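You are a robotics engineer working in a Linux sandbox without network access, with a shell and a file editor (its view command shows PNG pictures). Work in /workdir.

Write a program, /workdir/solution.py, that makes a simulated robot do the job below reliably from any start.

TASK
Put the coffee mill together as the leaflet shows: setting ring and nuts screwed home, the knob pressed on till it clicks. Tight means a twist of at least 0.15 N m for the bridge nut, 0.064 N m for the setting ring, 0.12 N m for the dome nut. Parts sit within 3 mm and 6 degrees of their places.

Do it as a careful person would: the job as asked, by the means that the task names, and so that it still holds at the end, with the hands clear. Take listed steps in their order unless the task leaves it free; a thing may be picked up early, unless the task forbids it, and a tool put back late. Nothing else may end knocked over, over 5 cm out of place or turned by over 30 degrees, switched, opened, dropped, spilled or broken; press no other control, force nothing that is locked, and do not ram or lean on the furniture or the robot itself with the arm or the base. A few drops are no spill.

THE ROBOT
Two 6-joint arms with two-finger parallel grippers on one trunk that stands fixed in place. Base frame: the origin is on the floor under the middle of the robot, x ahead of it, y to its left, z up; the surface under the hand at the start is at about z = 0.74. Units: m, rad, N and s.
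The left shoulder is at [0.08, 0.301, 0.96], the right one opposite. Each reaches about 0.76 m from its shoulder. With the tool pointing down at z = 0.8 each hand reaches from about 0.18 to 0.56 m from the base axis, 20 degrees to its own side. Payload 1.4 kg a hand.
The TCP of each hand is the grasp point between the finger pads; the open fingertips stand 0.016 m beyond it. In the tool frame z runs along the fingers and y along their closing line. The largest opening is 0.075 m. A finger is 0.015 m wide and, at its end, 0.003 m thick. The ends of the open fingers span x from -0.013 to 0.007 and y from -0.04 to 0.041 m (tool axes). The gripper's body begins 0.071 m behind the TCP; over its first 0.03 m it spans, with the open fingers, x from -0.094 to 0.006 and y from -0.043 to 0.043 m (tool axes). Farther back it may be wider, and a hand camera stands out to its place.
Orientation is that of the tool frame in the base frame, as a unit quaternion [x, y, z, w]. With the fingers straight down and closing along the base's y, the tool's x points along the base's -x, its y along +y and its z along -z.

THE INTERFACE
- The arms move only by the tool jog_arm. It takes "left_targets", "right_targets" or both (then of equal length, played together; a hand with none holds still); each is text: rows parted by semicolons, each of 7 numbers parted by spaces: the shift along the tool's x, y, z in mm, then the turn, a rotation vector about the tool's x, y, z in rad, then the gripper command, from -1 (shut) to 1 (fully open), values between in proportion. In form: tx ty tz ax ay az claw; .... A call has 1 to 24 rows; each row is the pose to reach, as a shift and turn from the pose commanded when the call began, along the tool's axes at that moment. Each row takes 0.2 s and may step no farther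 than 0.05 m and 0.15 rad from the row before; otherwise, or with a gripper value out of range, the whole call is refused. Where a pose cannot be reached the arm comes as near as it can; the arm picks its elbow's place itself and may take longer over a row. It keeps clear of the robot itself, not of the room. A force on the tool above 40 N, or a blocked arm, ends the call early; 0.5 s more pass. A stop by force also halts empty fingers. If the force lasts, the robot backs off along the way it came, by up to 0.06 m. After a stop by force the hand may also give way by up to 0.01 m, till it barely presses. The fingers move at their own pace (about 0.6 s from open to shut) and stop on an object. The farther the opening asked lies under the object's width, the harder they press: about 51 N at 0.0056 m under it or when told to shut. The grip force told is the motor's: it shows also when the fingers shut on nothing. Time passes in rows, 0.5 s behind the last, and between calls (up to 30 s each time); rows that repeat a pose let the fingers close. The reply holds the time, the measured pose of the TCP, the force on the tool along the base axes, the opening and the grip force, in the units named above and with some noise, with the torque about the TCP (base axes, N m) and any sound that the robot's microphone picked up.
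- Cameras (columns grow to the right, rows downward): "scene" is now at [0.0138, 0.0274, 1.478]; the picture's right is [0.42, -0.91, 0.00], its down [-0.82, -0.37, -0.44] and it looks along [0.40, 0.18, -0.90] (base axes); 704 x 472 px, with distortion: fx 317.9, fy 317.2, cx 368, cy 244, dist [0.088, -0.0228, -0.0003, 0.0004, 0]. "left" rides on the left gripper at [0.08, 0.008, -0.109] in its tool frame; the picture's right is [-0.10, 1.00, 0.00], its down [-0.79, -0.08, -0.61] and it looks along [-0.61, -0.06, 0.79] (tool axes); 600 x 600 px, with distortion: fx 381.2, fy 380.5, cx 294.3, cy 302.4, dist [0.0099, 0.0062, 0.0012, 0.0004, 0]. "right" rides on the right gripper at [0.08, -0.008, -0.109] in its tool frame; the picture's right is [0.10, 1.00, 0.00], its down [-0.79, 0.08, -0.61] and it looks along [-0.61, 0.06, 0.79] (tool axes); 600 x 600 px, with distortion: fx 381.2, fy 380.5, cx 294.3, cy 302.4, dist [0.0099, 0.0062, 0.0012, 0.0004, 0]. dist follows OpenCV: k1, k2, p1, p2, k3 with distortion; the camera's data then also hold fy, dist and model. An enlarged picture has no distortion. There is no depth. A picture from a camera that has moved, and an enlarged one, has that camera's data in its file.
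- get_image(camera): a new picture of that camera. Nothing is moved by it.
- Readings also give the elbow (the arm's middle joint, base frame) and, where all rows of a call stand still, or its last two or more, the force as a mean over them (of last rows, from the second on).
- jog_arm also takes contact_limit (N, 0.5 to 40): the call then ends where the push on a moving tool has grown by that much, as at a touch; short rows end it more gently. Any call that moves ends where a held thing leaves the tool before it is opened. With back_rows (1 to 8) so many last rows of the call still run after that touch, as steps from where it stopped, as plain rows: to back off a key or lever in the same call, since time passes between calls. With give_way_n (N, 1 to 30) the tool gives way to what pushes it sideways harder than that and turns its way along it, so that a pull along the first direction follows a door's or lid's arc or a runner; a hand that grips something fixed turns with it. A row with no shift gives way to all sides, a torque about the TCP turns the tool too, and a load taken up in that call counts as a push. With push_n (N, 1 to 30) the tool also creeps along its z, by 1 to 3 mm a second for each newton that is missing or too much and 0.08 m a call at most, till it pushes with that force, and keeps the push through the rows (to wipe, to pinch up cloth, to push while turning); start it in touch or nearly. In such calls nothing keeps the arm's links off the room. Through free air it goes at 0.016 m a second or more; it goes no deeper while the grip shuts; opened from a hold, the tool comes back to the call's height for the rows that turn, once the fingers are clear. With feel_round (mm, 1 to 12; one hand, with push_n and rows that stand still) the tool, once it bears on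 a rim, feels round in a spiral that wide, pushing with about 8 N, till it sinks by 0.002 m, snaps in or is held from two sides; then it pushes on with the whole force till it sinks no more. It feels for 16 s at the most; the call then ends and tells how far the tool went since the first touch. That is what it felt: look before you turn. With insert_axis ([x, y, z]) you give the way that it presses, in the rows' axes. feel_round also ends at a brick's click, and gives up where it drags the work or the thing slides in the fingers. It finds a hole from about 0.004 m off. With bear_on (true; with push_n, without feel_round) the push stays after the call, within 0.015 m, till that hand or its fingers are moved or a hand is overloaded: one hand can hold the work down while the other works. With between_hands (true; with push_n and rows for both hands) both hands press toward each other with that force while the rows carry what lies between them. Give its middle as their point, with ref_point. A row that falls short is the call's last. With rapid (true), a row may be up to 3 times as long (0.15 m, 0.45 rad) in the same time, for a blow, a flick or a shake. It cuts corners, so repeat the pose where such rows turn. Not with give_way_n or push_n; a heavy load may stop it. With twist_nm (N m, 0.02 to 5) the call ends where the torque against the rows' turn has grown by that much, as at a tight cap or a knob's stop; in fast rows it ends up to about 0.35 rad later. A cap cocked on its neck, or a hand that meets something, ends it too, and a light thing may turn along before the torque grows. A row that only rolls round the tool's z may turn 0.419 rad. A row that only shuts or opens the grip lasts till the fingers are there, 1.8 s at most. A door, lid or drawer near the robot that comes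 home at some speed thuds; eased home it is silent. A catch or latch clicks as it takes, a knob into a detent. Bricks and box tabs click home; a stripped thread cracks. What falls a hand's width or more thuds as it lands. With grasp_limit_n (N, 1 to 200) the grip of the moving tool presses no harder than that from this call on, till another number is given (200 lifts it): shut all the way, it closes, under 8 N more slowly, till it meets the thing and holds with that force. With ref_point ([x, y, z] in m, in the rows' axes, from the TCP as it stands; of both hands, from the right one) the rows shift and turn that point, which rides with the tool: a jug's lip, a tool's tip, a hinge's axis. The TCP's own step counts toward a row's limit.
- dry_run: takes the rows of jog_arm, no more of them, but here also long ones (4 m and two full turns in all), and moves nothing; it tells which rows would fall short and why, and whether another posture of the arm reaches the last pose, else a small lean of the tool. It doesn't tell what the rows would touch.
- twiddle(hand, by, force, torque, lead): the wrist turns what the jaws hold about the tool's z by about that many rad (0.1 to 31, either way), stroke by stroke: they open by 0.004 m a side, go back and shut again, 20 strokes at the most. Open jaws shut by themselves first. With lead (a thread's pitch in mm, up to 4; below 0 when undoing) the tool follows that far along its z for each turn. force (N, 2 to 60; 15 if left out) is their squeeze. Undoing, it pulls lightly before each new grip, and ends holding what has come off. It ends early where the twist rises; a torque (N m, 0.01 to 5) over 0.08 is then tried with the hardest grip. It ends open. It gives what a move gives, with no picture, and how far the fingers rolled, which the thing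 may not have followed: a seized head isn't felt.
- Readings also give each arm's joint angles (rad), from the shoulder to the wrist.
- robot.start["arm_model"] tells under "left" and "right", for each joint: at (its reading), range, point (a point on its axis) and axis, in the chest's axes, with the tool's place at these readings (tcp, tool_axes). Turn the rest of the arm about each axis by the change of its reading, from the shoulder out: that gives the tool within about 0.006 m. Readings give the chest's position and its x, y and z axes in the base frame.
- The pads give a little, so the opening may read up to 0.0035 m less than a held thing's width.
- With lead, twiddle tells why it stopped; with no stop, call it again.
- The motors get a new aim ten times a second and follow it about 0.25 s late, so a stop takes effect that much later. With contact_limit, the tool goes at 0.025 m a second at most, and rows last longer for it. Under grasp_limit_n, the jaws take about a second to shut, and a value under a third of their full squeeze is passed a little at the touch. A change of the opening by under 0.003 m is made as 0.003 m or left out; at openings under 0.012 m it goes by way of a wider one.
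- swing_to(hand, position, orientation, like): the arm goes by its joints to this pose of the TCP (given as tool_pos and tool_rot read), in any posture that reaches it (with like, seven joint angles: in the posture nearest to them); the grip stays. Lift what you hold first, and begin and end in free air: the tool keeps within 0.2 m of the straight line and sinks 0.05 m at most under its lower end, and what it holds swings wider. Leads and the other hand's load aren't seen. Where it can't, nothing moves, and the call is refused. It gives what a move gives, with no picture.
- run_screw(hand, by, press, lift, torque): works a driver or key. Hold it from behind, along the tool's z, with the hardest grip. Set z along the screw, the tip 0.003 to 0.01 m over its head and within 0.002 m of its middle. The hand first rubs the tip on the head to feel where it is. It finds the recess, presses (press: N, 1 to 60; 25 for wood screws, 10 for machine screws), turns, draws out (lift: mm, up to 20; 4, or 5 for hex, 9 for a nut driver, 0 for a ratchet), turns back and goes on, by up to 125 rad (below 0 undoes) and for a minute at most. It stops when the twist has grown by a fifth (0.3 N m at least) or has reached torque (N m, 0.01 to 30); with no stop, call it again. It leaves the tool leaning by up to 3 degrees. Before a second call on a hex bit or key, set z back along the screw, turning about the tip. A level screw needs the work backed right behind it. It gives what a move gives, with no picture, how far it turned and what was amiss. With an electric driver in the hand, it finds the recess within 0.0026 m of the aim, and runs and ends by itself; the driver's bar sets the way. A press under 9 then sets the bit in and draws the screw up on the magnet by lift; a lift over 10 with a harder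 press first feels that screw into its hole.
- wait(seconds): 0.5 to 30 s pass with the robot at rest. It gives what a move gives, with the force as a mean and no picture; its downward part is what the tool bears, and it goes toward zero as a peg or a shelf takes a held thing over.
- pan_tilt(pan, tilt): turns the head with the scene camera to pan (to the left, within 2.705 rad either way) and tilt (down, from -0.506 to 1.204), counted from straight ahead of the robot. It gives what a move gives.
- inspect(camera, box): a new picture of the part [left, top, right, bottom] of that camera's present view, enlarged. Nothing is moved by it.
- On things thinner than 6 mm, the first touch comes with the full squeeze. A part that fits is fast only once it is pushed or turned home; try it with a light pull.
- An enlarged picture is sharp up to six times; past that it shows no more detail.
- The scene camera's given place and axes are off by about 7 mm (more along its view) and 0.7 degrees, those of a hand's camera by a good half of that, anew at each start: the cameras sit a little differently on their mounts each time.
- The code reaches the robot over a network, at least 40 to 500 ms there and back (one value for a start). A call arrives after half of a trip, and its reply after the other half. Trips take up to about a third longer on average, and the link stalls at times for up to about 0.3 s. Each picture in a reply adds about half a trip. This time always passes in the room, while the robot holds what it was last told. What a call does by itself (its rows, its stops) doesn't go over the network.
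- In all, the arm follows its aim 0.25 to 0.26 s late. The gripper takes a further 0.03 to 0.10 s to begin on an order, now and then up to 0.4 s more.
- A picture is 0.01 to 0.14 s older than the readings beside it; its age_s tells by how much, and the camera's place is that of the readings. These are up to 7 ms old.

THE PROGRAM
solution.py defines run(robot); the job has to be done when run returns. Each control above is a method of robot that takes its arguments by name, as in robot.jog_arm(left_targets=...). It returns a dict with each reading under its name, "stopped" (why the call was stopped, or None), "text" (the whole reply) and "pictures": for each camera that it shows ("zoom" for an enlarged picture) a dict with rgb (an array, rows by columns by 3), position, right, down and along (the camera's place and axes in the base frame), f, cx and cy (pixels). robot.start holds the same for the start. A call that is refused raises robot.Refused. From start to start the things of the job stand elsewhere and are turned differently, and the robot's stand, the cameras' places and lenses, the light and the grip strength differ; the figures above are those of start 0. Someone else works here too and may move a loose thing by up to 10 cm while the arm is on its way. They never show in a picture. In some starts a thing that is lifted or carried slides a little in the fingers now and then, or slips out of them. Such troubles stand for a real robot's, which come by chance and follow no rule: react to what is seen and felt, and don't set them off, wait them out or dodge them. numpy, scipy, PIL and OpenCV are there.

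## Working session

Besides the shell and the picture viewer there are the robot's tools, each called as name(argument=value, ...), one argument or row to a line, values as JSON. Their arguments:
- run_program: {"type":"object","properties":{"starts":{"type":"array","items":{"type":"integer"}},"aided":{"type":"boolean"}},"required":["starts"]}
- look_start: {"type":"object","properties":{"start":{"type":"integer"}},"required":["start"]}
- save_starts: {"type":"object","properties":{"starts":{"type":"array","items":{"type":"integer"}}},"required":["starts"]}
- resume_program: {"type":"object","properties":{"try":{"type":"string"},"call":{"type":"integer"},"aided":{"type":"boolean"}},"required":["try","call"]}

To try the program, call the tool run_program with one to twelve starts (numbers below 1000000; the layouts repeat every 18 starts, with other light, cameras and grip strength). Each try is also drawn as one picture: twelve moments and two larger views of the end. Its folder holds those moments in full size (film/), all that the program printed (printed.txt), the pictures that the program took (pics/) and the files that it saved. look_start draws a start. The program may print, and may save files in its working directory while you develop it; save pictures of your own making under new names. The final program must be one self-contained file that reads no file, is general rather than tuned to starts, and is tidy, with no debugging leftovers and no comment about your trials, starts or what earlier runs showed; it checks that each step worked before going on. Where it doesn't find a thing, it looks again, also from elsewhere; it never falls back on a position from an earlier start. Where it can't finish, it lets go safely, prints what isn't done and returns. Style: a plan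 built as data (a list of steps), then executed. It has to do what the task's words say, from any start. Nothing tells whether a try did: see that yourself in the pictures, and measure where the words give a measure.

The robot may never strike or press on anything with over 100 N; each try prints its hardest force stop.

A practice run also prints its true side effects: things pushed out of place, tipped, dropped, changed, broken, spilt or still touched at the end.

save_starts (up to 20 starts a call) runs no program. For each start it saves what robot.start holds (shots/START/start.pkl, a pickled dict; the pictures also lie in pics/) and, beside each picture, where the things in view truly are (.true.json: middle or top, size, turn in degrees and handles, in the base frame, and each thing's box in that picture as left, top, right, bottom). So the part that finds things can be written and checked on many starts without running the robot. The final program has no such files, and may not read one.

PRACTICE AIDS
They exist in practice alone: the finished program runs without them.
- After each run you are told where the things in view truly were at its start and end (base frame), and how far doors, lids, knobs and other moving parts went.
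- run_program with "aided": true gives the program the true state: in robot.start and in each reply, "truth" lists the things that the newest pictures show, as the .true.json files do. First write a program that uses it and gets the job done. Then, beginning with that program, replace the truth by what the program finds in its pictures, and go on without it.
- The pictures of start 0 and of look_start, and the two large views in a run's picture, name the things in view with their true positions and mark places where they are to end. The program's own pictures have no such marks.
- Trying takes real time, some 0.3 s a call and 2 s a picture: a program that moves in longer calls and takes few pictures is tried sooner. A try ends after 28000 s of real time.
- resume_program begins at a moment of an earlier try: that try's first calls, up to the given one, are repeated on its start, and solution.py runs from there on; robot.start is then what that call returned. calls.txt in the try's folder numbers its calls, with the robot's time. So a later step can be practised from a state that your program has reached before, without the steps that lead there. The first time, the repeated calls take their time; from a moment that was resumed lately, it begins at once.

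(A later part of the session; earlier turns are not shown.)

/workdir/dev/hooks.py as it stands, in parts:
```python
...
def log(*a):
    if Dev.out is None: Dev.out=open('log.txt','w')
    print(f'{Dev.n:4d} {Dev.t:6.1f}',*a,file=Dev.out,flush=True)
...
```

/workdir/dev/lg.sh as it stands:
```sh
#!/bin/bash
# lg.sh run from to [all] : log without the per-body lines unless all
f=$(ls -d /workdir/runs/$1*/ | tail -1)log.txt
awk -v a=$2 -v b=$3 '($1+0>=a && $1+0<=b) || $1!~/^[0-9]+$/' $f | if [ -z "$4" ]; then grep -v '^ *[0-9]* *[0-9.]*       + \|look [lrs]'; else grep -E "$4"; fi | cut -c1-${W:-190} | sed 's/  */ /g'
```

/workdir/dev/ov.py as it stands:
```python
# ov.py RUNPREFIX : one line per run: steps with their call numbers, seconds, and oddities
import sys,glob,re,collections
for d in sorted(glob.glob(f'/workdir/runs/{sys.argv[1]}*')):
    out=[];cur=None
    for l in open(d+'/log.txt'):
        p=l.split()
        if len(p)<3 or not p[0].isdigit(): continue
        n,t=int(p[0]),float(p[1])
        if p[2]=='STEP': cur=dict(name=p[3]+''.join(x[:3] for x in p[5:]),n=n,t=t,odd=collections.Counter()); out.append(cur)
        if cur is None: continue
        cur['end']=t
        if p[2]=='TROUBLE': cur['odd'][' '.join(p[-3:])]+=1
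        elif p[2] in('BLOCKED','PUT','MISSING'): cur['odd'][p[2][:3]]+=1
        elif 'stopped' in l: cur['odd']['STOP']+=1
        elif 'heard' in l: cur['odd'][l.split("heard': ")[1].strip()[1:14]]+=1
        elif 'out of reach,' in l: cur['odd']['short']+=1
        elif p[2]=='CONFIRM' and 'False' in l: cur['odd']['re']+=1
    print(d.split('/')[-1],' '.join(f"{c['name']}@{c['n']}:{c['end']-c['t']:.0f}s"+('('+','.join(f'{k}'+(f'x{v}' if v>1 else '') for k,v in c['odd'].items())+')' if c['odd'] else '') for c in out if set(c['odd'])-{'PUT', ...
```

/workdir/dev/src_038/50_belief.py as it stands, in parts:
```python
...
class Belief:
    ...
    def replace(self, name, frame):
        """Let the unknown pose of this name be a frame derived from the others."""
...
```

run_program(
  starts=[181,183,184,185,186,187,188,189,191,193,195,211],
  aided=true,
)

```text
start 181: the program ran to its end; ended at 1927 s after 1291 calls; force stops 0; side effects: none; picture: runs/038_start181/film.png
truly, at the start (base frame, m): mill case middle [0.369, 0.241, 0.804], turned -130.0 degrees; grounds drawer middle [0.409, 0.624, 0.772], turned -45.0 degrees; ring burr middle [0.526, 0.393, 0.755], turned 30.0 degrees; burr spindle middle [0.39, 0.445, 0.802], turned -79.0 degrees; bearing bridge middle [0.293, 0.437, 0.763], turned -89.0 degrees; spindle bush middle [0.532, 0.053, 0.748], turned 38.0 degrees; thrust washer middle [0.44, -0.021, 0.76], turned -89.0 degrees; lock washer middle [0.351, 0.056, 0.76], turned -89.0 degrees; mill crank middle [0.353, -0.062, 0.772], turned -89.0 degrees; bridge nut middle [0.441, 0.377, 0.755], turned 120.0 degrees; bridge nut middle [0.188, 0.456, 0.745], turned -69.0 degrees; setting ring middle [0.538, -0.094, 0.744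], turned 95.0 degrees; dome nut middle [0.385, 0.068, 0.758], turned -173.0 degrees; crank knob middle [0.281, -0.069, 0.763], turned -107.0 degrees; burr parts board middle [0.358, 0.5, 0.749], turned -89.0 degrees; crank parts board middle [0.348, -0.036, 0.752], turned -89.0 degrees
truly, at the end (base frame, m): mill case middle [0.331, 0.201, 0.804], turned 120.0 degrees; grounds drawer middle [0.351, 0.213, 0.772], turned 120.0 degrees; ring burr middle [0.331, 0.201, 0.811], turned 164.0 degrees; burr spindle middle [0.331, 0.201, 0.845], turned -64.0 degrees; mill funnel middle [0.331, 0.202, 0.83], turned -137.0 degrees; bearing bridge middle [0.332, 0.201, 0.852], turned 119.0 degrees; spindle bush middle [0.331, 0.201, 0.857], turned -178.0 degrees; thrust washer middle [0.331, 0.201, 0.866], turned -71.0 degrees; lock washer middle [0.331, 0.201, 0.877], turned 11.0 degrees; mill crank middle [0.312, 0.235, 0.892], turned 120.0 degrees; bridge nut middle [0.306, 0.245, 0.862], turned 39.0 degrees; bridge nut middle [0.357, 0.157, 0.862], turned 11.0 degrees; setting ring middle [0.331, 0.201, 0.871], turned 70.0 degrees; dome nut middle [0.331, 0.201, 0.897], turned -71.0 degrees; crank knob middle [0.291, 0.272, 0.906], turned 78.0 degrees; burr parts board middle [0.358, 0.5, 0.749], turned -89.0 degrees
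1289 ALL DONE; troubles 1
1291 cpu 224 t 1927.4

start 183: the program ran to its end; ended at 2207 s after 1394 calls; force stops 0; side effects: none; picture: runs/038_start183/film.png
truly, at the start (base frame, m): mill case middle [0.362, 0.096, 0.804], turned -84.0 degrees; grounds drawer middle [0.429, 0.395, 0.772], turned -94.0 degrees; ring burr middle [0.446, 0.298, 0.759], turned -78.0 degrees; burr spindle middle [0.377, 0.269, 0.802], turned -108.0 degrees; mill funnel middle [0.278, 0.413, 0.768], turned -94.0 degrees; bearing bridge middle [0.286, 0.274, 0.763], turned -94.0 degrees; spindle bush middle [0.494, -0.133, 0.757], turned 25.0 degrees; thrust washer middle [0.447, -0.186, 0.76], turned -90.0 degrees; lock washer middle [0.359, -0.108, 0.76], turned -90.0 degrees; mill crank middle [0.359, -0.225, 0.772], turned -90.0 degrees; bridge nut middle [0.212, 0.175, 0.745], turned -21.0 degrees; setting ring middle [0.553, -0.252, 0.744], turned 69.0 degrees; dome nut middle [0.222, -0.197, 0.758], turned 149.0 degrees; crank knob middle [0.267, -0.24, 0.767], turned -90.0 degrees; crank parts board middle [0.355, -0.2, 0.752], turned -90.0 degrees; burr parts board middle [0.356, 0.332, 0.749], turned -94.0 degrees
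truly, at the end (base frame, m): mill case middle [0.34, 0.095, 0.804], turned 121.0 degrees; grounds drawer middle [0.36, 0.107, 0.772], turned 120.0 degrees; ring burr middle [0.339, 0.096, 0.811], turned 176.0 degrees; burr spindle middle [0.34, 0.095, 0.845], turned 27.0 degrees; mill funnel middle [0.34, 0.096, 0.83], turned -12.0 degrees; bearing bridge middle [0.34, 0.095, 0.852], turned 120.0 degrees; spindle bush middle [0.34, 0.095, 0.857], turned -163.0 degrees; lock washer middle [0.34, 0.095, 0.877], turned 174.0 degrees; mill crank middle [0.32, 0.129, 0.892], turned 121.0 degrees; bridge nut middle [0.366, 0.051, 0.862], turned 88.0 degrees; bridge nut middle [0.314, 0.139, 0.862], turned -3.0 degrees; setting ring middle [0.34, 0.095, 0.871], turned 141.0 degrees; dome nut middle [0.34, 0.095, 0.897], turned -109.0 degrees; crank knob middle [0.298, 0.165, 0.906], turned -36.0 degrees
1391 ALL DONE; troubles 2
1394 cpu 201 t 2206.7

start 184: the program ran to its end; ended at 2389 s after 1468 calls; force stops 0; side effects: none; picture: runs/038_start184/film.png
truly, at the start (base frame, m): mill case middle [0.274, 0.141, 0.804], turned -73.0 degrees; grounds drawer middle [0.47, 0.542, 0.77], turned 107.0 degrees; ring burr middle [0.485, 0.324, 0.759], turned -121.0 degrees; burr spindle middle [0.447, 0.261, 0.802], turned 154.0 degrees; mill funnel middle [0.241, 0.499, 0.768], turned -35.0 degrees; bearing bridge middle [0.297, 0.33, 0.763], turned -93.0 degrees; spindle bush middle [0.526, -0.059, 0.75], turned 88.0 degrees; thrust washer middle [0.447, -0.136, 0.76], turned -90.0 degrees; lock washer middle [0.359, -0.058, 0.76], turned -90.0 degrees; mill crank middle [0.359, -0.175, 0.772], turned -90.0 degrees; bridge nut middle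 [0.376, 0.366, 0.755], turned -48.0 degrees; bridge nut middle [0.197, 0.289, 0.745], turned 82.0 degrees; setting ring middle [0.308, -0.193, 0.754], turned -119.0 degrees; dome nut middle [0.241, -0.217, 0.758], turned 26.0 degrees; crank knob middle [0.574, -0.139, 0.752], turned 167.0 degrees; burr parts board middle [0.367, 0.388, 0.749], turned -93.0 degrees
truly, at the end (base frame, m): mill case middle [0.337, 0.142, 0.804], turned 105.0 degrees; grounds drawer middle [0.359, 0.149, 0.772], turned 105.0 degrees; ring burr middle [0.336, 0.142, 0.811], turned 132.0 degrees; burr spindle middle [0.337, 0.142, 0.845], turned -79.0 degrees; mill funnel middle [0.336, 0.142, 0.83], turned -5.0 degrees; bearing bridge middle [0.337, 0.142, 0.852], turned -75.0 degrees; spindle bush middle [0.337, 0.142, 0.857], turned 10.0 degrees; thrust washer middle [0.337, 0.142, 0.866], turned -166.0 degrees; lock washer middle [0.337, 0.142, 0.877], turned -65.0 degrees; mill crank middle [0.327, 0.18, 0.892], turned 104.0 degrees; bridge nut middle [0.323, 0.191, 0.862], turned 29.0 degrees; bridge nut middle [0.35, 0.093, 0.862], turned -96.0 degrees; setting ring middle [0.337, 0.142, 0.871], turned 99.0 degrees; dome nut middle [0.337, 0.142, 0.897], turned -130.0 degrees; crank knob middle [0.317, 0.222, 0.906], turned -177.0 degrees
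1466 ALL DONE; troubles 6
1468 cpu 267 t 2389.0

start 185: the program ran to its end; ended at 2139 s after 1369 calls; force stops 0; side effects: none; picture: runs/038_start185/film.png
truly, at the start (base frame, m): mill case middle [0.411, 0.076, 0.804], turned 166.0 degrees; grounds drawer middle [0.498, 0.481, 0.772], turned 1.0 degrees; ring burr middle [0.54, 0.295, 0.759], turned 37.0 degrees; burr spindle middle [0.483, 0.193, 0.792], turned 44.0 degrees; mill funnel middle [0.347, 0.512, 0.763], turned -173.0 degrees; bearing bridge middle [0.339, 0.288, 0.763], turned -90.0 degrees; spindle bush middle [0.586, -0.121, 0.748], turned 103.0 degrees; thrust washer middle [0.497, -0.186, 0.76], turned -90.0 degrees; lock washer middle [0.409, -0.108, 0.76], turned -90.0 degrees; mill crank middle [0.409, -0.225, 0.772], turned -90.0 degrees; bridge nut middle [0.24, 0.326, 0.745], turned 169.0 degrees; bridge nut middle [0.279, 0.34, 0.755], turned 88.0 degrees; setting ring middle [0.497, -0.27, 0.754], turned -90.0 degrees; dome nut middle [0.243, -0.276, 0.748], turned -119.0 degrees; crank knob middle [0.603, -0.19, 0.753], turned -45.0 degrees; crank parts board middle [0.405, -0.2, 0.752], turned -90.0 degrees
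truly, at the end (base frame, m): mill case middle [0.339, 0.098, 0.804], turned 90.0 degrees; grounds drawer middle [0.361, 0.098, 0.772], turned 90.0 degrees; ring burr middle [0.338, 0.098, 0.811], turned -163.0 degrees; burr spindle middle [0.338, 0.098, 0.845], turned -2.0 degrees; mill funnel middle [0.338, 0.098, 0.83], turned 96.0 degrees; bearing bridge middle [0.339, 0.098, 0.852], turned 90.0 degrees; spindle bush middle [0.339, 0.098, 0.857], turned 80.0 degrees; thrust washer middle [0.339, 0.098, 0.866], turned -38.0 degrees; lock washer middle [0.339, 0.097, 0.877], turned -52.0 degrees; mill crank middle [0.338, 0.137, 0.892], turned 90.0 degrees; bridge nut middle [0.339, 0.047, 0.862], turned 7.0 degrees; bridge nut middle [0.338, 0.149, 0.862], turned 86.0 degrees; setting ring middle [0.338, 0.098, 0.871], turned -75.0 degrees; dome nut middle [0.338, 0.098, 0.897], turned -147.0 degrees; crank knob middle [0.338, 0.18, 0.906], turned 88.0 degrees
1366 ALL DONE; troubles 6
1369 cpu 227 t 2139.2

start 186: the program ran to its end; ended at 1200 s after 653 calls; force stops 0; side effects: none; picture: runs/038_start186/film.png
truly, at the start (base frame, m): mill case middle [0.435, 0.115, 0.804], turned -113.0 degrees; grounds drawer middle [0.483, 0.479, 0.772], turned -77.0 degrees; ring burr middle [0.551, 0.309, 0.759], turned 17.0 degrees; bearing bridge middle [0.339, 0.338, 0.763], turned -90.0 degrees; spindle bush middle [0.491, -0.073, 0.757], turned -24.0 degrees; thrust washer middle [0.497, -0.136, 0.76], turned -90.0 degrees; lock washer middle [0.409, -0.058, 0.76], turned -90.0 degrees; mill crank middle [0.409, -0.176, 0.772], turned -90.0 degrees; bridge nut middle [0.233, 0.307, 0.745], turned -103.0 degrees; bridge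 nut middle [0.369, 0.448, 0.755], turned -69.0 degrees; setting ring middle [0.464, -0.205, 0.754], turned -170.0 degrees; dome nut middle [0.278, -0.248, 0.758], turned -156.0 degrees; crank knob middle [0.597, -0.157, 0.752], turned -61.0 degrees; burr parts board middle [0.405, 0.4, 0.749], turned -90.0 degrees; crank parts board middle [0.405, -0.15, 0.752], turned -90.0 degrees
truly, at the end (base frame, m): mill case middle [0.348, 0.123, 0.804], turned 121.0 degrees; ring burr middle [0.345, 0.124, 0.82], turned 71.0 degrees; burr spindle middle [0.35, 0.611, 0.748], turned 4.0 degrees; mill funnel middle [0.262, 0.538, 0.764], turned -168.0 degrees; bearing bridge middle [0.339, 0.338, 0.763], turned -90.0 degrees; spindle bush middle [0.491, -0.073, 0.757], turned -24.0 degrees; thrust washer middle [0.497, -0.136, 0.76], turned -90.0 degrees; lock washer middle [0.409, -0.058, 0.76], turned -90.0 degrees; mill crank middle [0.409, -0.176, 0.772], turned -90.0 degrees; bridge nut middle [0.233, 0.307, 0.745], turned -103.0 degrees; bridge nut middle [0.369, 0.448, 0.755], turned -69.0 degrees; setting ring middle [0.464, -0.205, 0.754], turned -170.0 degrees; dome nut middle [0.278, -0.248, 0.758], turned -156.0 degrees; crank knob middle [0.597, -0.157, 0.752], turned -61.0 degrees
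650 FAILED 4 ring burr the ring burr is nowhere to be seen
653 cpu 156 t 1200.3

start 187: the program ran to its end; ended at 2025 s after 1297 calls; force stops 0; side effects: none; picture: runs/038_start187/film.png
truly, at the start (base frame, m): mill case middle [0.39, 0.01, 0.804], turned -103.0 degrees; grounds drawer middle [0.443, 0.42, 0.772], turned 54.0 degrees; ring burr middle [0.536, 0.238, 0.759], turned 145.0 degrees; burr spindle middle [0.396, 0.241, 0.802], turned -97.0 degrees; mill funnel middle [0.271, 0.39, 0.768], turned -22.0 degrees; bearing bridge middle [0.348, 0.202, 0.763], turned -79.0 degrees; spindle bush middle [0.553, -0.333, 0.757], turned 122.0 degrees; thrust washer middle [0.497, -0.236, 0.76], turned -90.0 degrees; lock washer middle [0.409, -0.158, 0.76], turned -90.0 degrees; mill crank middle [0.409, -0.276, 0.772], turned -90.0 degrees; bridge nut middle [0.279, 0.147, 0.755], turned 92.0 degrees; bridge nut middle [0.536, 0.151, 0.75], turned -85.0 degrees; setting ring middle [0.461, -0.317, 0.754], turned -117.0 degrees; dome nut middle [0.265, -0.2, 0.758], turned -76.0 degrees; crank knob middle [0.318, -0.202, 0.762], turned 47.0 degrees; burr parts board middle [0.402, 0.275, 0.749], turned -79.0 degrees
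truly, at the end (base frame, m): mill case middle [0.33, 0.031, 0.804], turned 106.0 degrees; grounds drawer middle [0.352, 0.038, 0.772], turned 106.0 degrees; ring burr middle [0.329, 0.031, 0.811], turned -45.0 degrees; burr spindle middle [0.33, 0.032, 0.845], turned 13.0 degrees; mill funnel middle [0.329, 0.032, 0.83], turned 2.0 degrees; bearing bridge middle [0.33, 0.031, 0.852], turned -74.0 degrees; spindle bush middle [0.33, 0.032, 0.857], turned -131.0 degrees; thrust washer middle [0.33, 0.032, 0.866], turned -9.0 degrees; lock washer middle [0.329, 0.031, 0.877], turned -34.0 degrees; mill crank middle [0.319, 0.07, 0.892], turned 106.0 degrees; bridge nut middle [0.344, -0.018, 0.862], turned 75.0 degrees; bridge nut middle [0.315, 0.08, 0.862], turned 26.0 degrees; setting ring middle [0.33, 0.032, 0.871], turned -145.0 degrees; dome nut middle [0.33, 0.032, 0.897], turned -178.0 degrees; crank knob middle [0.307, 0.11, 0.906], turned -16.0 degrees
1294 ALL DONE; troubles 1
1297 cpu 216 t 2025.2

start 188: the program ran to its end; ended at 1943 s after 1368 calls; force stops 0; side effects: none; picture: runs/038_start188/film.png
truly, at the start (base frame, m): mill case middle [0.344, 0.054, 0.804], turned -13.0 degrees; grounds drawer middle [0.403, 0.461, 0.769], turned 161.0 degrees; ring burr middle [0.533, 0.213, 0.749], turned 178.0 degrees; burr spindle middle [0.359, 0.292, 0.758], turned -136.0 degrees; mill funnel middle [0.245, 0.391, 0.768], turned 34.0 degrees; bearing bridge middle [0.294, 0.242, 0.763], turned -91.0 degrees; spindle bush middle [0.504, -0.169, 0.757], turned 170.0 degrees; thrust washer middle [0.447, -0.236, 0.76], turned -90.0 degrees; lock washer middle [0.359, -0.158, 0.76], turned -90.0 degrees; mill crank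 middle [0.359, -0.276, 0.772], turned -90.0 degrees; bridge nut middle [0.243, 0.175, 0.755], turned -36.0 degrees; bridge nut middle [0.427, 0.196, 0.755], turned 107.0 degrees; setting ring middle [0.526, -0.227, 0.744], turned -28.0 degrees; dome nut middle [0.285, -0.433, 0.749], turned 172.0 degrees; crank knob middle [0.422, -0.306, 0.763], turned 56.0 degrees; burr parts board middle [0.361, 0.303, 0.749], turned -91.0 degrees
truly, at the end (base frame, m): mill case middle [0.334, 0.075, 0.804], turned 105.0 degrees; grounds drawer middle [0.356, 0.08, 0.772], turned 105.0 degrees; ring burr middle [0.333, 0.075, 0.811], turned 165.0 degrees; burr spindle middle [0.334, 0.075, 0.845], turned 12.0 degrees; mill funnel middle [0.334, 0.076, 0.83], turned 31.0 degrees; bearing bridge middle [0.334, 0.075, 0.852], turned -75.0 degrees; spindle bush middle [0.334, 0.075, 0.857], turned -153.0 degrees; thrust washer middle [0.334, 0.075, 0.866], turned 156.0 degrees; lock washer middle [0.334, 0.075, 0.877], turned 97.0 degrees; mill crank middle [0.323, 0.113, 0.892], turned 105.0 degrees; bridge nut middle [0.347, 0.026, 0.862], turned 104.0 degrees; bridge nut middle [0.32, 0.124, 0.862], turned -33.0 degrees; setting ring middle [0.334, 0.075, 0.871], turned 113.0 degrees; dome nut middle [0.334, 0.075, 0.897], turned -120.0 degrees; crank knob middle [0.312, 0.154, 0.906], turned 113.0 degrees
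1365 ALL DONE; troubles 1
1368 cpu 217 t 1942.9

start 189: the program ran to its end; ended at 2899 s after 1925 calls; force stops 0; side effects: none; picture: runs/038_start189/film.png
truly, at the start (base frame, m): mill case middle [0.426, 0.083, 0.804], turned 133.0 degrees; grounds drawer middle [0.546, 0.515, 0.769], turned -122.0 degrees; ring burr middle [0.582, 0.335, 0.759], turned 108.0 degrees; burr spindle middle [0.523, 0.324, 0.802], turned -10.0 degrees; mill funnel middle [0.368, 0.499, 0.766], turned 71.0 degrees; bearing bridge middle [0.389, 0.288, 0.763], turned -90.0 degrees; spindle bush middle [0.637, -0.31, 0.748], turned -67.0 degrees; thrust washer middle [0.547, -0.186, 0.76], turned -90.0 degrees; lock washer middle [0.459, -0.108, 0.76], turned -90.0 degrees; mill crank middle [0.459, -0.225, 0.772], turned -90.0 degrees; bridge nut middle [0.289, 0.241, 0.745], turned 62.0 degrees; bridge nut middle [0.534, 0.223, 0.755], turned -23.0 degrees; setting ring middle [0.65, -0.201, 0.744], turned -93.0 degrees; dome nut middle [0.336, -0.172, 0.758], turned -122.0 degrees; crank knob middle [0.411, -0.25, 0.763], turned 62.0 degrees; crank parts board middle [0.455, -0.2, 0.752], turned -90.0 degrees
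truly, at the end (base frame, m): mill case middle [0.341, 0.095, 0.804], turned 105.0 degrees; grounds drawer middle [0.363, 0.101, 0.772], turned 105.0 degrees; ring burr middle [0.341, 0.095, 0.811], turned -139.0 degrees; burr spindle middle [0.341, 0.095, 0.845], turned 11.0 degrees; mill funnel middle [0.341, 0.095, 0.83], turned 56.0 degrees; bearing bridge middle [0.341, 0.095, 0.852], turned -75.0 degrees; spindle bush middle [0.341, 0.095, 0.857], turned 25.0 degrees; lock washer middle [0.34, 0.094, 0.877], turned -173.0 degrees; mill crank middle [0.331, 0.133, 0.892], turned 105.0 degrees; bridge nut middle [0.354, 0.046, 0.862], turned -91.0 degrees; bridge nut middle [0.328, 0.144, 0.862], turned 102.0 degrees; setting ring middle [0.341, 0.095, 0.871], turned -29.0 degrees; dome nut middle [0.341, 0.095, 0.897], turned -81.0 degrees; crank knob middle [0.32, 0.174, 0.906], turned 49.0 degrees
1922 ALL DONE; troubles 2
1925 cpu 193 t 2898.9

start 191: the program ran to its end; ended at 2461 s after 1513 calls; force stops 0; side effects: none; picture: runs/038_start191/film.png
truly, at the start (base frame, m): mill case middle [0.368, 0.231, 0.804], turned 133.0 degrees; grounds drawer middle [0.418, 0.655, 0.77], turned 64.0 degrees; ring burr middle [0.546, 0.5, 0.759], turned -161.0 degrees; burr spindle middle [0.263, 0.486, 0.802], turned -117.0 degrees; mill funnel middle [0.272, 0.578, 0.768], turned 37.0 degrees; bearing bridge middle [0.341, 0.433, 0.763], turned -86.0 degrees; spindle bush middle [0.57, 0.037, 0.757], turned -51.0 degrees; thrust washer middle [0.523, -0.033, 0.76], turned -93.0 degrees; lock washer middle [0.439, 0.049, 0.76], turned -93.0 degrees; mill crank middle [0.434, -0.068, 0.772], turned -93.0 degrees; bridge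 nut middle [0.548, 0.386, 0.755], turned 143.0 degrees; bridge nut middle [0.264, 0.366, 0.755], turned 91.0 degrees; setting ring middle [0.563, -0.129, 0.754], turned 35.0 degrees; dome nut middle [0.301, -0.115, 0.758], turned 30.0 degrees; crank knob middle [0.341, -0.078, 0.767], turned -93.0 degrees; burr parts board middle [0.403, 0.5, 0.749], turned -86.0 degrees
truly, at the end (base frame, m): mill case middle [0.34, 0.189, 0.804], turned 107.0 degrees; grounds drawer middle [0.362, 0.195, 0.772], turned 107.0 degrees; ring burr middle [0.34, 0.189, 0.811], turned -57.0 degrees; burr spindle middle [0.34, 0.19, 0.845], turned -167.0 degrees; mill funnel middle [0.34, 0.189, 0.83], turned -37.0 degrees; bearing bridge middle [0.34, 0.19, 0.852], turned 107.0 degrees; spindle bush middle [0.34, 0.19, 0.857], turned 118.0 degrees; thrust washer middle [0.341, 0.19, 0.866], turned 57.0 degrees; lock washer middle [0.34, 0.19, 0.877], turned 154.0 degrees; mill crank middle [0.329, 0.227, 0.892], turned 107.0 degrees; bridge nut middle [0.355, 0.141, 0.862], turned 134.0 degrees; bridge nut middle [0.325, 0.238, 0.862], turned -106.0 degrees; setting ring middle [0.34, 0.19, 0.871], turned 154.0 degrees; dome nut middle [0.34, 0.19, 0.897], turned -84.0 degrees; crank knob middle [0.317, 0.268, 0.906], turned 117.0 degrees; burr parts board middle [0.403, 0.5, 0.749], turned -86.0 degrees
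1511 ALL DONE; troubles 5
1513 cpu 187 t 2460.4

start 193: the program ran to its end; ended at 2530 s after 1509 calls; force stops 0; side effects: none; picture: runs/038_start193/film.png
truly, at the start (base frame, m): mill case middle [0.473, 0.107, 0.804], turned -105.0 degrees; grounds drawer middle [0.618, 0.539, 0.771], turned -13.0 degrees; ring burr middle [0.641, 0.35, 0.759], turned 17.0 degrees; burr spindle middle [0.314, 0.22, 0.746], turned 116.0 degrees; mill funnel middle [0.418, 0.511, 0.768], turned -30.0 degrees; bearing bridge middle [0.463, 0.336, 0.763], turned -92.0 degrees; spindle bush middle [0.644, -0.04, 0.757], turned 179.0 degrees; thrust washer middle [0.597, -0.136, 0.76], turned -90.0 degrees; lock washer middle [0.509, -0.058, 0.76], turned -90.0 degrees; mill crank middle [0.509, -0.175, 0.772], turned -90.0 degrees; bridge nut middle [0.404, 0.417, 0.755], turned -4.0 degrees; bridge nut middle [0.575, 0.245, 0.75], turned 14.0 degrees; setting ring middle [0.646, -0.23, 0.754], turned 169.0 degrees; dome nut middle [0.589, -0.306, 0.749], turned 0.0 degrees; crank knob middle [0.402, -0.157, 0.762], turned -116.0 degrees; burr parts board middle [0.532, 0.395, 0.749], turned -92.0 degrees
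truly, at the end (base frame, m): mill case middle [0.377, 0.132, 0.804], turned 0.0 degrees; grounds drawer middle [0.377, 0.11, 0.772], turned 0.0 degrees; ring burr middle [0.378, 0.133, 0.811], turned -62.0 degrees; burr spindle middle [0.377, 0.132, 0.845], turned -94.0 degrees; mill funnel middle [0.378, 0.133, 0.83], turned -89.0 degrees; bearing bridge middle [0.377, 0.132, 0.852], turned 179.0 degrees; spindle bush middle [0.377, 0.132, 0.857], turned -125.0 degrees; lock washer middle [0.376, 0.132, 0.877], turned 71.0 degrees; mill crank middle [0.416, 0.132, 0.892], turned -1.0 degrees; bridge nut middle [0.428, 0.132, 0.862], turned 54.0 degrees; bridge nut middle [0.326, 0.133, 0.862], turned 14.0 degrees; setting ring middle [0.377, 0.132, 0.871], turned 123.0 degrees; dome nut middle [0.377, 0.132, 0.897], turned -99.0 degrees; crank knob middle [0.459, 0.131, 0.906], turned 103.0 degrees
1506 ALL DONE; troubles 2
1509 cpu 297 t 2529.5

start 195: the program ran to its end; ended at 1932 s after 1269 calls; force stops 0; side effects: none; picture: runs/038_start195/film.png
truly, at the start (base frame, m): mill case middle [0.393, 0.212, 0.804], turned 165.0 degrees; grounds drawer middle [0.48, 0.538, 0.772], turned -102.0 degrees; burr spindle middle [0.287, 0.464, 0.802], turned 145.0 degrees; mill funnel middle [0.309, 0.665, 0.763], turned -133.0 degrees; bearing bridge middle [0.339, 0.438, 0.763], turned -90.0 degrees; spindle bush middle [0.575, 0.041, 0.748], turned 35.0 degrees; thrust washer middle [0.504, -0.039, 0.76], turned -88.0 degrees; lock washer middle [0.413, 0.036, 0.76], turned -88.0 degrees; mill crank middle [0.417, -0.081, 0.772], turned -88.0 degrees; bridge nut middle [0.234, 0.456, 0.745], turned 15.0 degrees; bridge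 nut middle [0.303, 0.548, 0.755], turned -95.0 degrees; setting ring middle [0.569, -0.009, 0.751], turned -166.0 degrees; dome nut middle [0.36, 0.081, 0.758], turned -83.0 degrees; crank knob middle [0.318, -0.049, 0.763], turned 83.0 degrees; burr parts board middle [0.405, 0.5, 0.749], turned -90.0 degrees; crank parts board middle [0.412, -0.056, 0.752], turned -88.0 degrees
truly, at the end (base frame, m): mill case middle [0.346, 0.185, 0.804], turned 104.0 degrees; grounds drawer middle [0.368, 0.19, 0.772], turned 104.0 degrees; ring burr middle [0.345, 0.185, 0.811], turned -101.0 degrees; burr spindle middle [0.346, 0.185, 0.845], turned 11.0 degrees; mill funnel middle [0.345, 0.185, 0.83], turned 50.0 degrees; bearing bridge middle [0.346, 0.184, 0.852], turned 104.0 degrees; spindle bush middle [0.346, 0.185, 0.857], turned 50.0 degrees; lock washer middle [0.346, 0.184, 0.877], turned 170.0 degrees; mill crank middle [0.336, 0.223, 0.892], turned 104.0 degrees; bridge nut middle [0.358, 0.135, 0.862], turned 98.0 degrees; bridge nut middle [0.333, 0.234, 0.862], turned -122.0 degrees; setting ring middle [0.346, 0.185, 0.871], turned -44.0 degrees; dome nut middle [0.346, 0.185, 0.897], turned 59.0 degrees; crank knob middle [0.326, 0.264, 0.906], turned 149.0 degrees; burr parts board middle [0.405, 0.5, 0.749], turned -90.0 degrees
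1267 ALL DONE; troubles 1
1269 cpu 233 t 1931.5

start 211: the program ran to its end; ended at 3306 s after 2062 calls; force stops 0; side effects: none; picture: runs/038_start211/film.png
truly, at the start (base frame, m): mill case middle [0.473, 0.107, 0.804], turned -105.0 degrees; grounds drawer middle [0.618, 0.539, 0.771], turned -13.0 degrees; ring burr middle [0.641, 0.35, 0.759], turned 17.0 degrees; burr spindle middle [0.314, 0.22, 0.746], turned 116.0 degrees; mill funnel middle [0.418, 0.511, 0.768], turned -30.0 degrees; bearing bridge middle [0.463, 0.336, 0.763], turned -92.0 degrees; spindle bush middle [0.644, -0.04, 0.757], turned 179.0 degrees; thrust washer middle [0.597, -0.136, 0.76], turned -90.0 degrees; lock washer middle [0.509, -0.058, 0.76], turned -90.0 degrees; mill crank middle [0.509, -0.175, 0.772], turned -90.0 degrees; bridge nut middle [0.404, 0.417, 0.755], turned -4.0 degrees; bridge nut middle [0.575, 0.245, 0.75], turned 14.0 degrees; setting ring middle [0.646, -0.23, 0.754], turned 169.0 degrees; dome nut middle [0.589, -0.306, 0.749], turned 0.0 degrees; crank knob middle [0.402, -0.157, 0.762], turned -116.0 degrees; burr parts board middle [0.532, 0.395, 0.749], turned -92.0 degrees
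truly, at the end (base frame, m): mill case middle [0.381, 0.133, 0.804], turned -1.0 degrees; grounds drawer middle [0.381, 0.111, 0.772], turned 0.0 degrees; ring burr middle [0.38, 0.134, 0.811], turned 149.0 degrees; burr spindle middle [0.38, 0.133, 0.845], turned 86.0 degrees; mill funnel middle [0.38, 0.134, 0.83], turned -56.0 degrees; bearing bridge middle [0.38, 0.133, 0.852], turned -1.0 degrees; spindle bush middle [0.381, 0.133, 0.857], turned 174.0 degrees; lock washer middle [0.38, 0.134, 0.877], turned -175.0 degrees; mill crank middle [0.42, 0.133, 0.892], turned 0.0 degrees; bridge nut middle [0.432, 0.133, 0.862], turned 58.0 degrees; bridge nut middle [0.33, 0.134, 0.862], turned 118.0 degrees; setting ring middle [0.38, 0.133, 0.871], turned -77.0 degrees; dome nut middle [0.38, 0.133, 0.897], turned 174.0 degrees; crank knob middle [0.462, 0.132, 0.906], turned -119.0 degrees
2059 ALL DONE; troubles 2
2062 cpu 280 t 3306.1
```

```bash
cd /workdir; python3 dev/ov.py 038 | cut -c1-260 | head -50; W=190 dev/lg.sh 038_start186 150 330 'TROUB|ROUTE|STEP|took|PUT|CONF|LIFT|SLIDE|LINED|PASS|BLOCK|LETGO|VIEW|[+-] ring burr' | tail -50; grep -h "DONE lower thrust" runs/038*/log.txt | cut -c1-120
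```

```text
038_start181 12setrin@662:366s(PUT,there; nothing moved) 16kno@1205:94s(rex2,PUT,snap'})
038_start183 12setrin@798:274s(there; nothing moved) 15domnut@1071:407s(where it was,MIS) 16kno@1326:59s(snap'})
038_start184 4rinbur@201:109s(STOP,on its way,of the fingers,MIS) 8bus@427:314s(PUTx3,rex2,STOP,on its way,of the fingers,MIS) 10brinut2@723:293s(rex3,short,on its way) 16kno@1396:72s(is not seen,snap'})
038_start185 2dra@65:236s(STOPx2,on its wayx2,of the fingersx2,MISx2,it is held,PUT) 12setrin@828:261s(there; nothing moved) 16kno@1285:101s(re,PUT,snap'})
038_start186 4rinbur@124:1009s(STOPx3,on its wayx3,of the fingersx3,MISx61,PUT,where it was,to be seenx4)
038_start187 12setrin@721:295s(there; nothing moved) 16kno@1208:87s(PUT,snap'})
038_start188 12setrin@756:246s(there; nothing moved) 16kno@1299:56s(re,snap'})
038_start189 8bus@302:222s(BLO) 12setrin@856:878s(PUT,there; nothing moved) 16kno@1846:82s(is not seen,snap'})
038_start191 2dra@64:161s(STOP,on its way,of the fingers,MIS,PUT) 6fun@280:134s(STOP,on its way,of the fingers,MIS) 10brinut2@663:273s(STOP) 12setrin@884:395s(PUT,there; nothing moved) 16kno@1449:67s(snap'})
038_start193 5spi@232:164s(where it was,MIS) 12setrin@843:346s(PUT,there; nothing moved) 16kno@1448:64s(snap'})
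038_start195 12setrin@675:360s(PUT,there; nothing moved) 16kno@1176:100s(re,PUT,snap'})
038_start211 12setrin@796:1119s(PUT,not get tight,there; nothing moved) 16kno@2000:59s(snap'})
 180 265.2 + ring burr n196 q0.69 s 0.0 mv [-0. 0. -0.3 0.1 -0.1 0. ] err -9.6 2.4 -0.7 tilt 20.9/21
 183 269.3 took ring burr 0.0429 35.6 [ 0.5 0. -0. 0. 0.1 -0. ]
 185 271.1 + ring burr n189 q0.61 s 0.1 mv [-0.1 0.1 -0.5 0.2 -0. -0.1] err -9.8 2.7 0.5 tilt 21.7/21
 185 271.1 LIFTED ring burr [ 0.6 -0.1 -0.1 0.1 0.2 -0. ] Mz 0.01 F [-2.7 -0.7 -3.7] lead [ -1. -23. -10. 7. 3. 4.] open 0.0429 35.5
 188 277.3 TROUBLE the left arm was stopped on its way
 188 277.3 TROUBLE the ring burr has slipped out of the fingers
 212 286.0 ROUTE ring burr left lean 29 [0.49 0.17 0.74] [-0.09 1.07 1.05 0.88 -0.48 -0.72] 2.8s
 215 306.1 + ring burr n197 q0.52 s 1.0 mv [-0.5 -0.3 2.4 0.4 0.3 -0.1] err -8.4 2.8 -1.3 tilt 21.1/21
 216 306.1 + ring burr n197 q0.63 s 2.2 mv [-0. 0.3 -1.7 0.7 -3.5 0.6] err -8.8 2.6 -1.0 tilt 21.5/21
 216 306.1 - ring burr n191 q0.46 s 0.4 mv [ 0. -0.6 -0.8 -1. 0. -0.1] err -9.0 2.5 -0.8 tilt 158.5/21
 216 306.1 CONFIRM ring burr True err -9 2 -1 tilt 22/21
 218 308.8 + ring burr n197 q0.63 s 0.3 mv [ 0.2 0.3 -0.5 0.2 -0.7 0.2] err -9.1 2.4 -0.8 tilt 21.6/21
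 220 310.7 + ring burr n197 q0.64 s 1.4 mv [ 0.6 0.2 -0.5 0.2 -0.1 -0. ] err -9.3 2.3 -0.6 tilt 21.7/21
 224 315.0 + ring burr n196 q0.68 s 0.4 mv [-0.4 0.1 -0.2 0.1 -0.2 -0. ] err -9.3 2.3 -0.5 tilt 21.7/21
 229 321.4 took ring burr 0.0429 36.6 [-0.9 -0. -0. 0. -0.3 -0. ]
 231 323.2 + ring burr n188 q0.60 s 1.2 mv [-0. -0. 0.1 1.2 -0.1 0. ] err -9.2 2.5 0.6 tilt 23.2/22
 231 323.2 LIFTED ring burr [-0.9 -0. -0.1 -0.1 0.8 0.1] Mz 0.01 F [-2.6 -0.2 -3.2] lead [ 2. -22. -5. 3. 2. 4.] open 0.0429 36.5
 234 330.8 + ring burr n187 q0.68 s 0.9 mv [-0.1 -0. -0.4 -0.2 0. -0.2] err -9.3 2.3 0.6 tilt 0.2/1
 238 338.6 LETGO
 239 338.6 + ring burr n197 q0.58 s 1.3 mv [ 0.4 -0.8 0.3 0.2 -0.1 -0.4] err -9.1 2.2 -0.1 tilt 0.1/0
 240 338.6 + ring burr n197 q0.62 s 2.2 mv [-0.1 0. -1. 0.1 -0.1 0. ] err -8.9 2.5 -0.1 tilt 0.1/0
 240 338.6 - ring burr n192 q0.47 s 0.6 mv [ 0.2 -0.3 -0.2 1.1 -0.5 -1.7] err -8.9 2.6 -0.2 tilt 179.9/0
 240 338.6 CONFIRM ring burr True err -9 3 -0 tilt 0/0
 240 338.6 PUT
 240 338.6 ROUTE ring burr left lean 0 direct [-0.21 0.89 1.42 0.84 -0. -1.78] 0.9s
 244 349.6 + ring burr n231 q0.69 s 2.3 mv [ 0.5 -1.4 -0.2 0.4 0.1 0. ] err -8.8 2.3 -0.2 tilt 0.1/0
 245 349.6 + ring burr n231 q0.55 s 2.7 mv [ 0. -0.1 -0.8 0.4 0. -0. ] err -8.9 1.7 -0.3 tilt 0.1/0
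 245 349.6 - ring burr n225 q0.42 s 0.3 mv [ 0. -0.7 0.6 -0.3 -0.3 -0.2] err -8.9 1.7 -0.3 tilt 179.9/0
 245 349.6 CONFIRM ring burr True err -9 2 -0 tilt 0/0
 247 351.9 + ring burr n231 q0.52 s 0.4 mv [ 0.1 0.1 -0.7 0.2 0. -0. ] err -9.0 1.7 -0.3 tilt 0.1/0
 249 353.6 + ring burr n228 q0.51 s 0.2 mv [ 0.1 -0.2 -0.3 0.1 0.1 0. ] err -9.0 1.7 -0.3 tilt 0.1/0
 251 355.7 + ring burr n227 q0.54 s 0.6 mv [ 0.3 0.2 -0.3 0. 0.1 0.1] err -9.0 1.7 -0.3 tilt 0.1/0
 253 358.9 took ring burr 0.0431 35.7 [ 0. -0. -0.4 -0. 0.4 -0. ]
 255 360.7 + ring burr n224 q0.54 s 0.3 mv [-0. -0.2 -0.1 0.5 0.1 0.1] err -9.0 1.9 0.4 tilt 0.7/0
 255 360.7 LIFTED ring burr [ 0.2 -0. -0.2 -0.2 0.8 -0. ] Mz 0.03 F [-0.2 0. -3.9] lead [ -3. -18. -18. 15. -4. -3.] open 0.0431 35.3
 259 382.0 TROUBLE the left arm was stopped on its way
 259 382.0 TROUBLE the ring burr has slipped out of the fingers
 266 402.0 VIEW left [0.34 0.13 0.81] True [-0.2 0.25 2.26 0.49 0.57 -1.73]
 267 402.0 - ring burr n240 q0.37 s 5.9 mv [-1. 0.2 -3.5 -1. -4.2 -0.4] err -5.8 1.4 -9.1 tilt 0.1/90
 296 440.3 VIEW left [0.35 0.13 0.75] True [-0.39 0.24 2.15 0.63 0.33 -1.34]
 300 453.0 VIEW left [0.29 0.55 0.76] True [ 0.92 0.35 1.96 0.77 -0.01 1.37]
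 305 467.2 VIEW right [ 0.39 -0.23 0.75] True [ 0.25 0.38 1.95 0.88 -0.04 1.75]
 310 480.9 VIEW left [0.48 0.36 0.76] True [ 0.08 0.6 1.6 0.9 0.02 -1.02]
 313 485.6 VIEW left [0.54 0.54 0.76] True [ 0.4 0.71 1.46 0.68 -0.08 -0.43]
 319 500.2 VIEW right [ 0.51 -0.02 0.75] True [ 0.51 0.71 1.51 0.74 -0.01 0.2 ]
 325 516.4 VIEW left [0.26 0.33 0.75] True [ 0.01 -0.19 2.56 0.71 0.02 -1.35]
 325 516.4 ROUTE ring burr left lean 22 direct [ 0.97 0.83 1.61 1. 0.26 -0.19] 0.8s
 328 524.8 - ring burr n107 q0.27 s27.0 mv [10.1 8.1 8.1 -2.5 2.3 -0.4] err -67.0 398.1 -56.6 tilt 22.2/90
 329 524.8 - ring burr n149 q0.06 s 5.2 mv [ -0.2 -1.4 0.7 4.8 0.3 -12.1] err -67.0 398.1 -56.6 tilt 22.2/90
 329 524.8 TROUBLE the ring burr is not where it was
 662  968.1 DONE lower thrust washer [0.94 0.07 0.05] [([0.331, 0.201, 0.866], -76.0, 0)]
 798 1243.0 DONE lower thrust washer [0.77 0.15 0.43] [([0.34, 0.095, 0.866], -55.0, 0)]
 942 1467.5 DONE lower thrust washer [0.63 0.08 0.09] [([0.337, 0.142, 0.866], -176.0, 0)]
 828 1235.1 DONE lower thrust washer [0.38 0.08 0.2 ] [([0.339, 0.098, 0.866], -60.0, 0)]
 721 1093.4 DONE lower thrust washer [0.76 0.   0.29] [([0.329, 0.031, 0.866], -43.0, 0)]
 756 1014.3 DONE lower thrust washer [1.06 0.01 0.55] [([0.334, 0.075, 0.866], 149.0, 0)]
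 856 1292.6 DONE lower thrust washer [0.32 0.12 0.31] [([0.341, 0.095, 0.866], 93.0, 0)]
 884 1371.7 DONE lower thrust washer [ 0.69 -0.04  0.08] [([0.34, 0.19, 0.866], 44.0, 0)]
 843 1349.3 DONE lower thrust washer [0.34 0.09 0.08] [([0.378, 0.132, 0.866], -44.0, 0)]
 675  966.1 DONE lower thrust washer [0.57 0.14 0.26] [([0.345, 0.185, 0.866], 77.0, 0)]
 796 1343.1 DONE lower thrust washer [ 0.17 -0.1   0.02] [([0.38, 0.133, 0.866], -49.0, 0)]
```

```bash
cd /workdir && for r in runs/038_*; do echo -n "${r: -3} $(stat -c %y $r/log.txt | cut -c12-16) $(wc -l < $r/calls.txt); "; done; echo; grep -h STEADY runs/038_*/log.txt | cut -c1-130 | awk 'NR%1==0' | python3 -c "
import sys,re
for l in sys.stdin:
    p=l.split(); print(p[0],round(abs(float(p[3])-float(p[4])),1),end='; ')
"; echo; W=170 dev/lg.sh 038_start211 860 1750 'OVER|TROUB|STEADY' | awk 'NR%6==1 || /TROUB|STEADY/' | head -24
```

```text
181 04:50 1290; 183 04:59 1393; 184 05:03 1468; 185 04:57 1368; 186 03:05 653; 187 04:52 1296; 188 04:49 1367; 189 06:01 1924; 191 05:18 1512; 193 05:11 1508; 195 04:47 1268; 211 06:19 2061; 
769 3.1; 1068 4.2; 862 3.2; 1163 4.1; 1018 3.1; 1253 4.1; 886 3.0; 1112 4.0; 772 2.9; 1061 4.0; 808 3.2; 1114 4.1; 940 2.5; 1660 4.1; 974 2.8; 1257 4.1; 939 3.2; 1280 4.0; 775 3.0; 1019 4.1; 870 3.2; 1478 2.1; 1835 4.1; 
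 870 1473.9 STEADY 1.6224184665044525 -1.5775815334955476 [ 1.22 0.8 1.78 -0.62 1.2 0.37] lean 82.81674328769586 0.0348 6.465349075000006
 951 1594.1 OVER [0.09 1.92 0.18] [[(874, 136.0)], [(845, 88.0)], [(804, -1.0)]]
1037 1717.3 OVER [ 0.05 -0.05 0.23] [[(872, 137.0)], [(845, -59.0)], [(804, -1.0)]]
1133 1841.2 OVER [0.73 0.2 0.62] [[(872, 136.0)], [(845, -59.0)], [(804, -1.0)]]
1234 1970.2 OVER [0.1 0.13 0.39] [[(872, 136.0)], [(845, -60.0)], [(804, -1.0)]]
1341 2105.8 OVER [0.12 0.05 0.37] [[(872, 136.0)], [(845, -60.0)], [(804, -1.0)]]
1447 2239.7 OVER [0.21 0.18 0.26] [[(872, 136.0)], [(845, -60.0)], [(804, -1.0)]]
1459 2254.0 TROUBLE the setting ring does not get tight
1466 2262.7 TROUBLE swing_to was refused: it found no way there; nothing moved
1478 2290.0 STEADY 0.5256591079963603 -1.5743408920036397 [ 0.79 0.73 2.21 -1.27 -0.43 -0.01] lean 85.86578569677846 0.0353 5.550829219999997
1511 2337.0 OVER [0.17 0.95 0.27] [[(872, -172.0)], [(845, -11.0)], [(804, -1.0)]]
```

```bash
cd /workdir && python3 - <<'E'
import re
for run,a,b in (('211',990,1540),('189',940,1480)):
    print(run); line=''; k=0
    for l in open(f'runs/038_start{run}/log.txt'):
        p=l.split()
        if not p or not p[0].isdigit() or not a<=int(p[0])<=b: continue
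        if p[2]=='OVER':
            k+=1
            if k<9 or k%5==0 or int(p[0])>b-70: print(line[:230])
            m=re.findall(r'\((\d+), (\S+?)\.0\)',l); line=f"{p[0]} z{m[0][0]} r{m[0][1]} s{m[1][1]}:"
        elif p[2]=='TWIST': line+=' '+p[3].replace('0.','.')
        elif p[2]=='ROLL': line+=f" ROLL{p[3][0]} open {p[-2]} {p[-1]}"
    print(line)
E
W=170 dev/lg.sh 038_start211 1133 1175 'TWIST' | awk 'NR%2' | head -8
```

```text
211
 .01
1000 z872 r137 s-58: -.04 .03 -.05 -.02 .0 -.01 -.07 -.06 -.06 -.08 -.13
1024 z872 r137 s-58: .01
1037 z872 r137 s-59: -.03 -.01 .02 -.02 -.02 -.05 -.11 -.06 -.09 -.08 -.13
1062 z872 r137 s-59: .07
1073 z872 r137 s-59: .02 .02 -.01 -.06 -.06 -.09 -.09 -.05 -.06 -.14 -.11
1091 z872 r136 s-59: .04
1101 z872 r136 s-59: -.03 -.04 -.04 .01 -.04 -.05 -.1 -.1 -.12 -.1 -.08
1133 z872 r136 s-59: .0 .02 -.03 -.03 -.05 -.06 -.1 -.08 -.08 -.14 -.09
1224 z872 r136 s-60: -.01
1305 z872 r136 s-60: -.08 -.06 -.06 -.07 -.05 -.11 -.1 -.11 -.11 -.14 -.13
1402 z872 r136 s-60: .0
1447 z872 r136 s-60: -.09 -.02 .01 -.06 -.03 -.09 -.08 -.08 -.12 -.1 -.13
1486 z872 r136 s-60: .25
1492 z872 r-171 s-7: -.07 -.1 -.11 -.14 -.17 -.12 -.14 -.16 -.17 -.13 -.16
1511 z872 r-172 s-11: -.16
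1518 z872 r-154 s10: -.14
1525 z872 r-153 s12: -.17
1532 z872 r-153 s11: -.18
1539 z872 r-153 s12: -.16
189

954 z877 r119 s159: .02
968 z876 r119 s-61: -.01
982 z876 r119 s81: .0
996 z875 r119 s-153: -.01
1010 z875 r119 s-9: -.01
1024 z874 r119 s117: -.02
1038 z874 r119 s-99: .0
1062 z873 r119 s172: .02
1146 z872 r-140 s-100: .0 .0 .01 .04 .05 .1 .11 .04 .07 .08 .02 -.01 .03 .01 .02 .02 .0 -.04 .01 -.06 -.04 -.08 -.08 -.09 -.12 -.16 -.13 -.14 -.15 -.16 -.16 -.18 -.16 -.1 -.02 .06
1302 z872 r-134 s-102: .1
1409 z872 r-134 s-102: .15
1416 z872 r-134 s-100: -.05 .02 .04 .06 .14 .02 .09 .07 .08 .06 .04 .06 .06 .0 .01 -.01 .0 -.01 -.1 -.03 .0 -.03 -.07 -.07 -.08 -.09 -.1 -.14 -.17 -.15 -.14 -.17 -.14 -.05 -.02 .05
1462 z872 r-134 s-103: .09
1469 z872 r-134 s-100: -.05 .06 .09 .07 .04 .06 .11 .11 .08 .1 .15
1134 1842.4 TWIST 0.0 Mz -0.07 F [ 0.5 0.8 -0.1] lead [ -0. 6. -9. 5. 3. -13.] open 0.007 50.1
1136 1844.8 TWIST -0.03 Mz -0.04 F [-2.8 2.3 0.5] lead [ 1. 7. -11. 5. 7. -14.] open 0.0067 50.2
1138 1847.2 TWIST -0.05 Mz -0.02 F [-1.7 1.5 0.2] lead [ 2. 6. -10. 4. 9. -15.] open 0.0067 50.3
1140 1849.6 TWIST -0.1 Mz 0.03 F [-2.4 1.4 0.4] lead [ 2. 8. -12. 5. 9. -16.] open 0.0067 49.5
1142 1852.0 TWIST -0.08 Mz 0.01 F [-2.5 2.4 -0.3] lead [ 1. 7. -11. 5. 8. -12.] open 0.0065 49.8
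1144 1854.3 TWIST -0.09 Mz 0.02 F [-2. 0.8 0.3] lead [ 2. 8. -11. 4. 8. -14.] open 0.0062 49.7
1166 1883.9 TWIST -0.02 Mz -0.05 F [-0.2 0.8 0.3] lead [ -2. 1. -2. 3. 3. -13.] open 0.007 50.0
1168 1886.3 TWIST -0.03 Mz -0.04 F [-2.6 2.2 0.1] lead [ -2. 8. -11. 9. 5. -24.] open 0.0067 49.7
```

```bash
cd /workdir && python3 - <<'E'
import re,glob
def seqs(run):
    on=False; cur=None; out=[]
    for l in open(run+'/log.txt'):
        p=l.split()
        if len(p)<3: continue
        if p[2]=='STEP': on=p[3]=='12'
        if on and p[2]=='OVER': m=re.findall(r'\((\d+), (\S+?)\.0\)',l); cur=[p[0]+f' r{m[0][1]} s{m[1][1]}']; out.append(cur)
        if on and p[2]=='TWIST': cur.append(f"{float(p[-2])*1e4:.0f}:{float(p[3])*100:.0f}")
    return out
s=seqs('runs/038_start189'); print(*[x for x in s if x[0].startswith('1146')][0])
for run in sorted(glob.glob('runs/038_*')):
    s=seqs(run)
    if s: print(run[-3:],len(s),'free',*[x[1] for x in s[:3] if len(x)>1],'| last',s[-1][0],*s[-1][1:][-14:])
E
```

```text
1146 r-140 s-100 70:0 70:0 70:1 70:4 70:5 70:10 70:11 70:4 70:7 70:8 70:2 70:-1 70:3 70:1 69:2 69:2 69:0 68:-4 68:1 68:-6 66:-4 66:-8 65:-8 64:-9 62:-12 62:-16 61:-13 60:-14 59:-15 59:-16 57:-16 49:-18 49:-16 48:-10 48:-2 48:6
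181 10 free 49:5 49:0 49:2 | last 850 r-130 s97 49:1 49:-1 49:6 49:4 49:6 49:15 49:17
183 9 free 68:7 48:1 48:3 | last 929 r-82 s165 48:6 48:16 48:18
184 9 free 48:5 48:-1 48:6 | last 1081 r-75 s89 48:-4 48:6 48:4 48:9 48:7 48:7 48:6 48:9 48:6 48:9 48:11 48:8 48:10 48:13
185 9 free 47:-6 47:2 47:3 | last 953 r106 s178 50:10 50:7 50:11 50:20
187 10 free 67:4 48:3 48:0 | last 874 r87 s-115 60:8 60:11 60:20
188 10 free 47:5 47:10 47:-6 | last 889 r-4 s-104 47:1 47:11 47:14
189 26 free 69:2 48:-1 69:0 | last 1469 r-134 s-100 69:-5 69:6 69:9 69:7 69:4 70:6 70:11 70:11 70:8 70:10 70:15
191 10 free 68:1 47:-3 47:-2 | last 1084 r47 s86 65:8 65:13 65:11
193 9 free 49:4 49:2 49:3 | last 1009 r33 s177 49:2 49:3 49:6 49:4 49:2 49:3 49:-1 49:-2 49:-2 49:2 49:6 49:14 49:17
195 10 free 68:2 68:0 49:0 | last 853 r-145 s-90 57:10 57:21
211 44 free 48:1 48:-3 48:4 | last 1545 r-153 s12 60:-14 58:-15 58:-16 55:-15 55:-15 50:-16 50:-9 48:-13 48:-8 48:1 48:4 48:11 48:9 48:14
```

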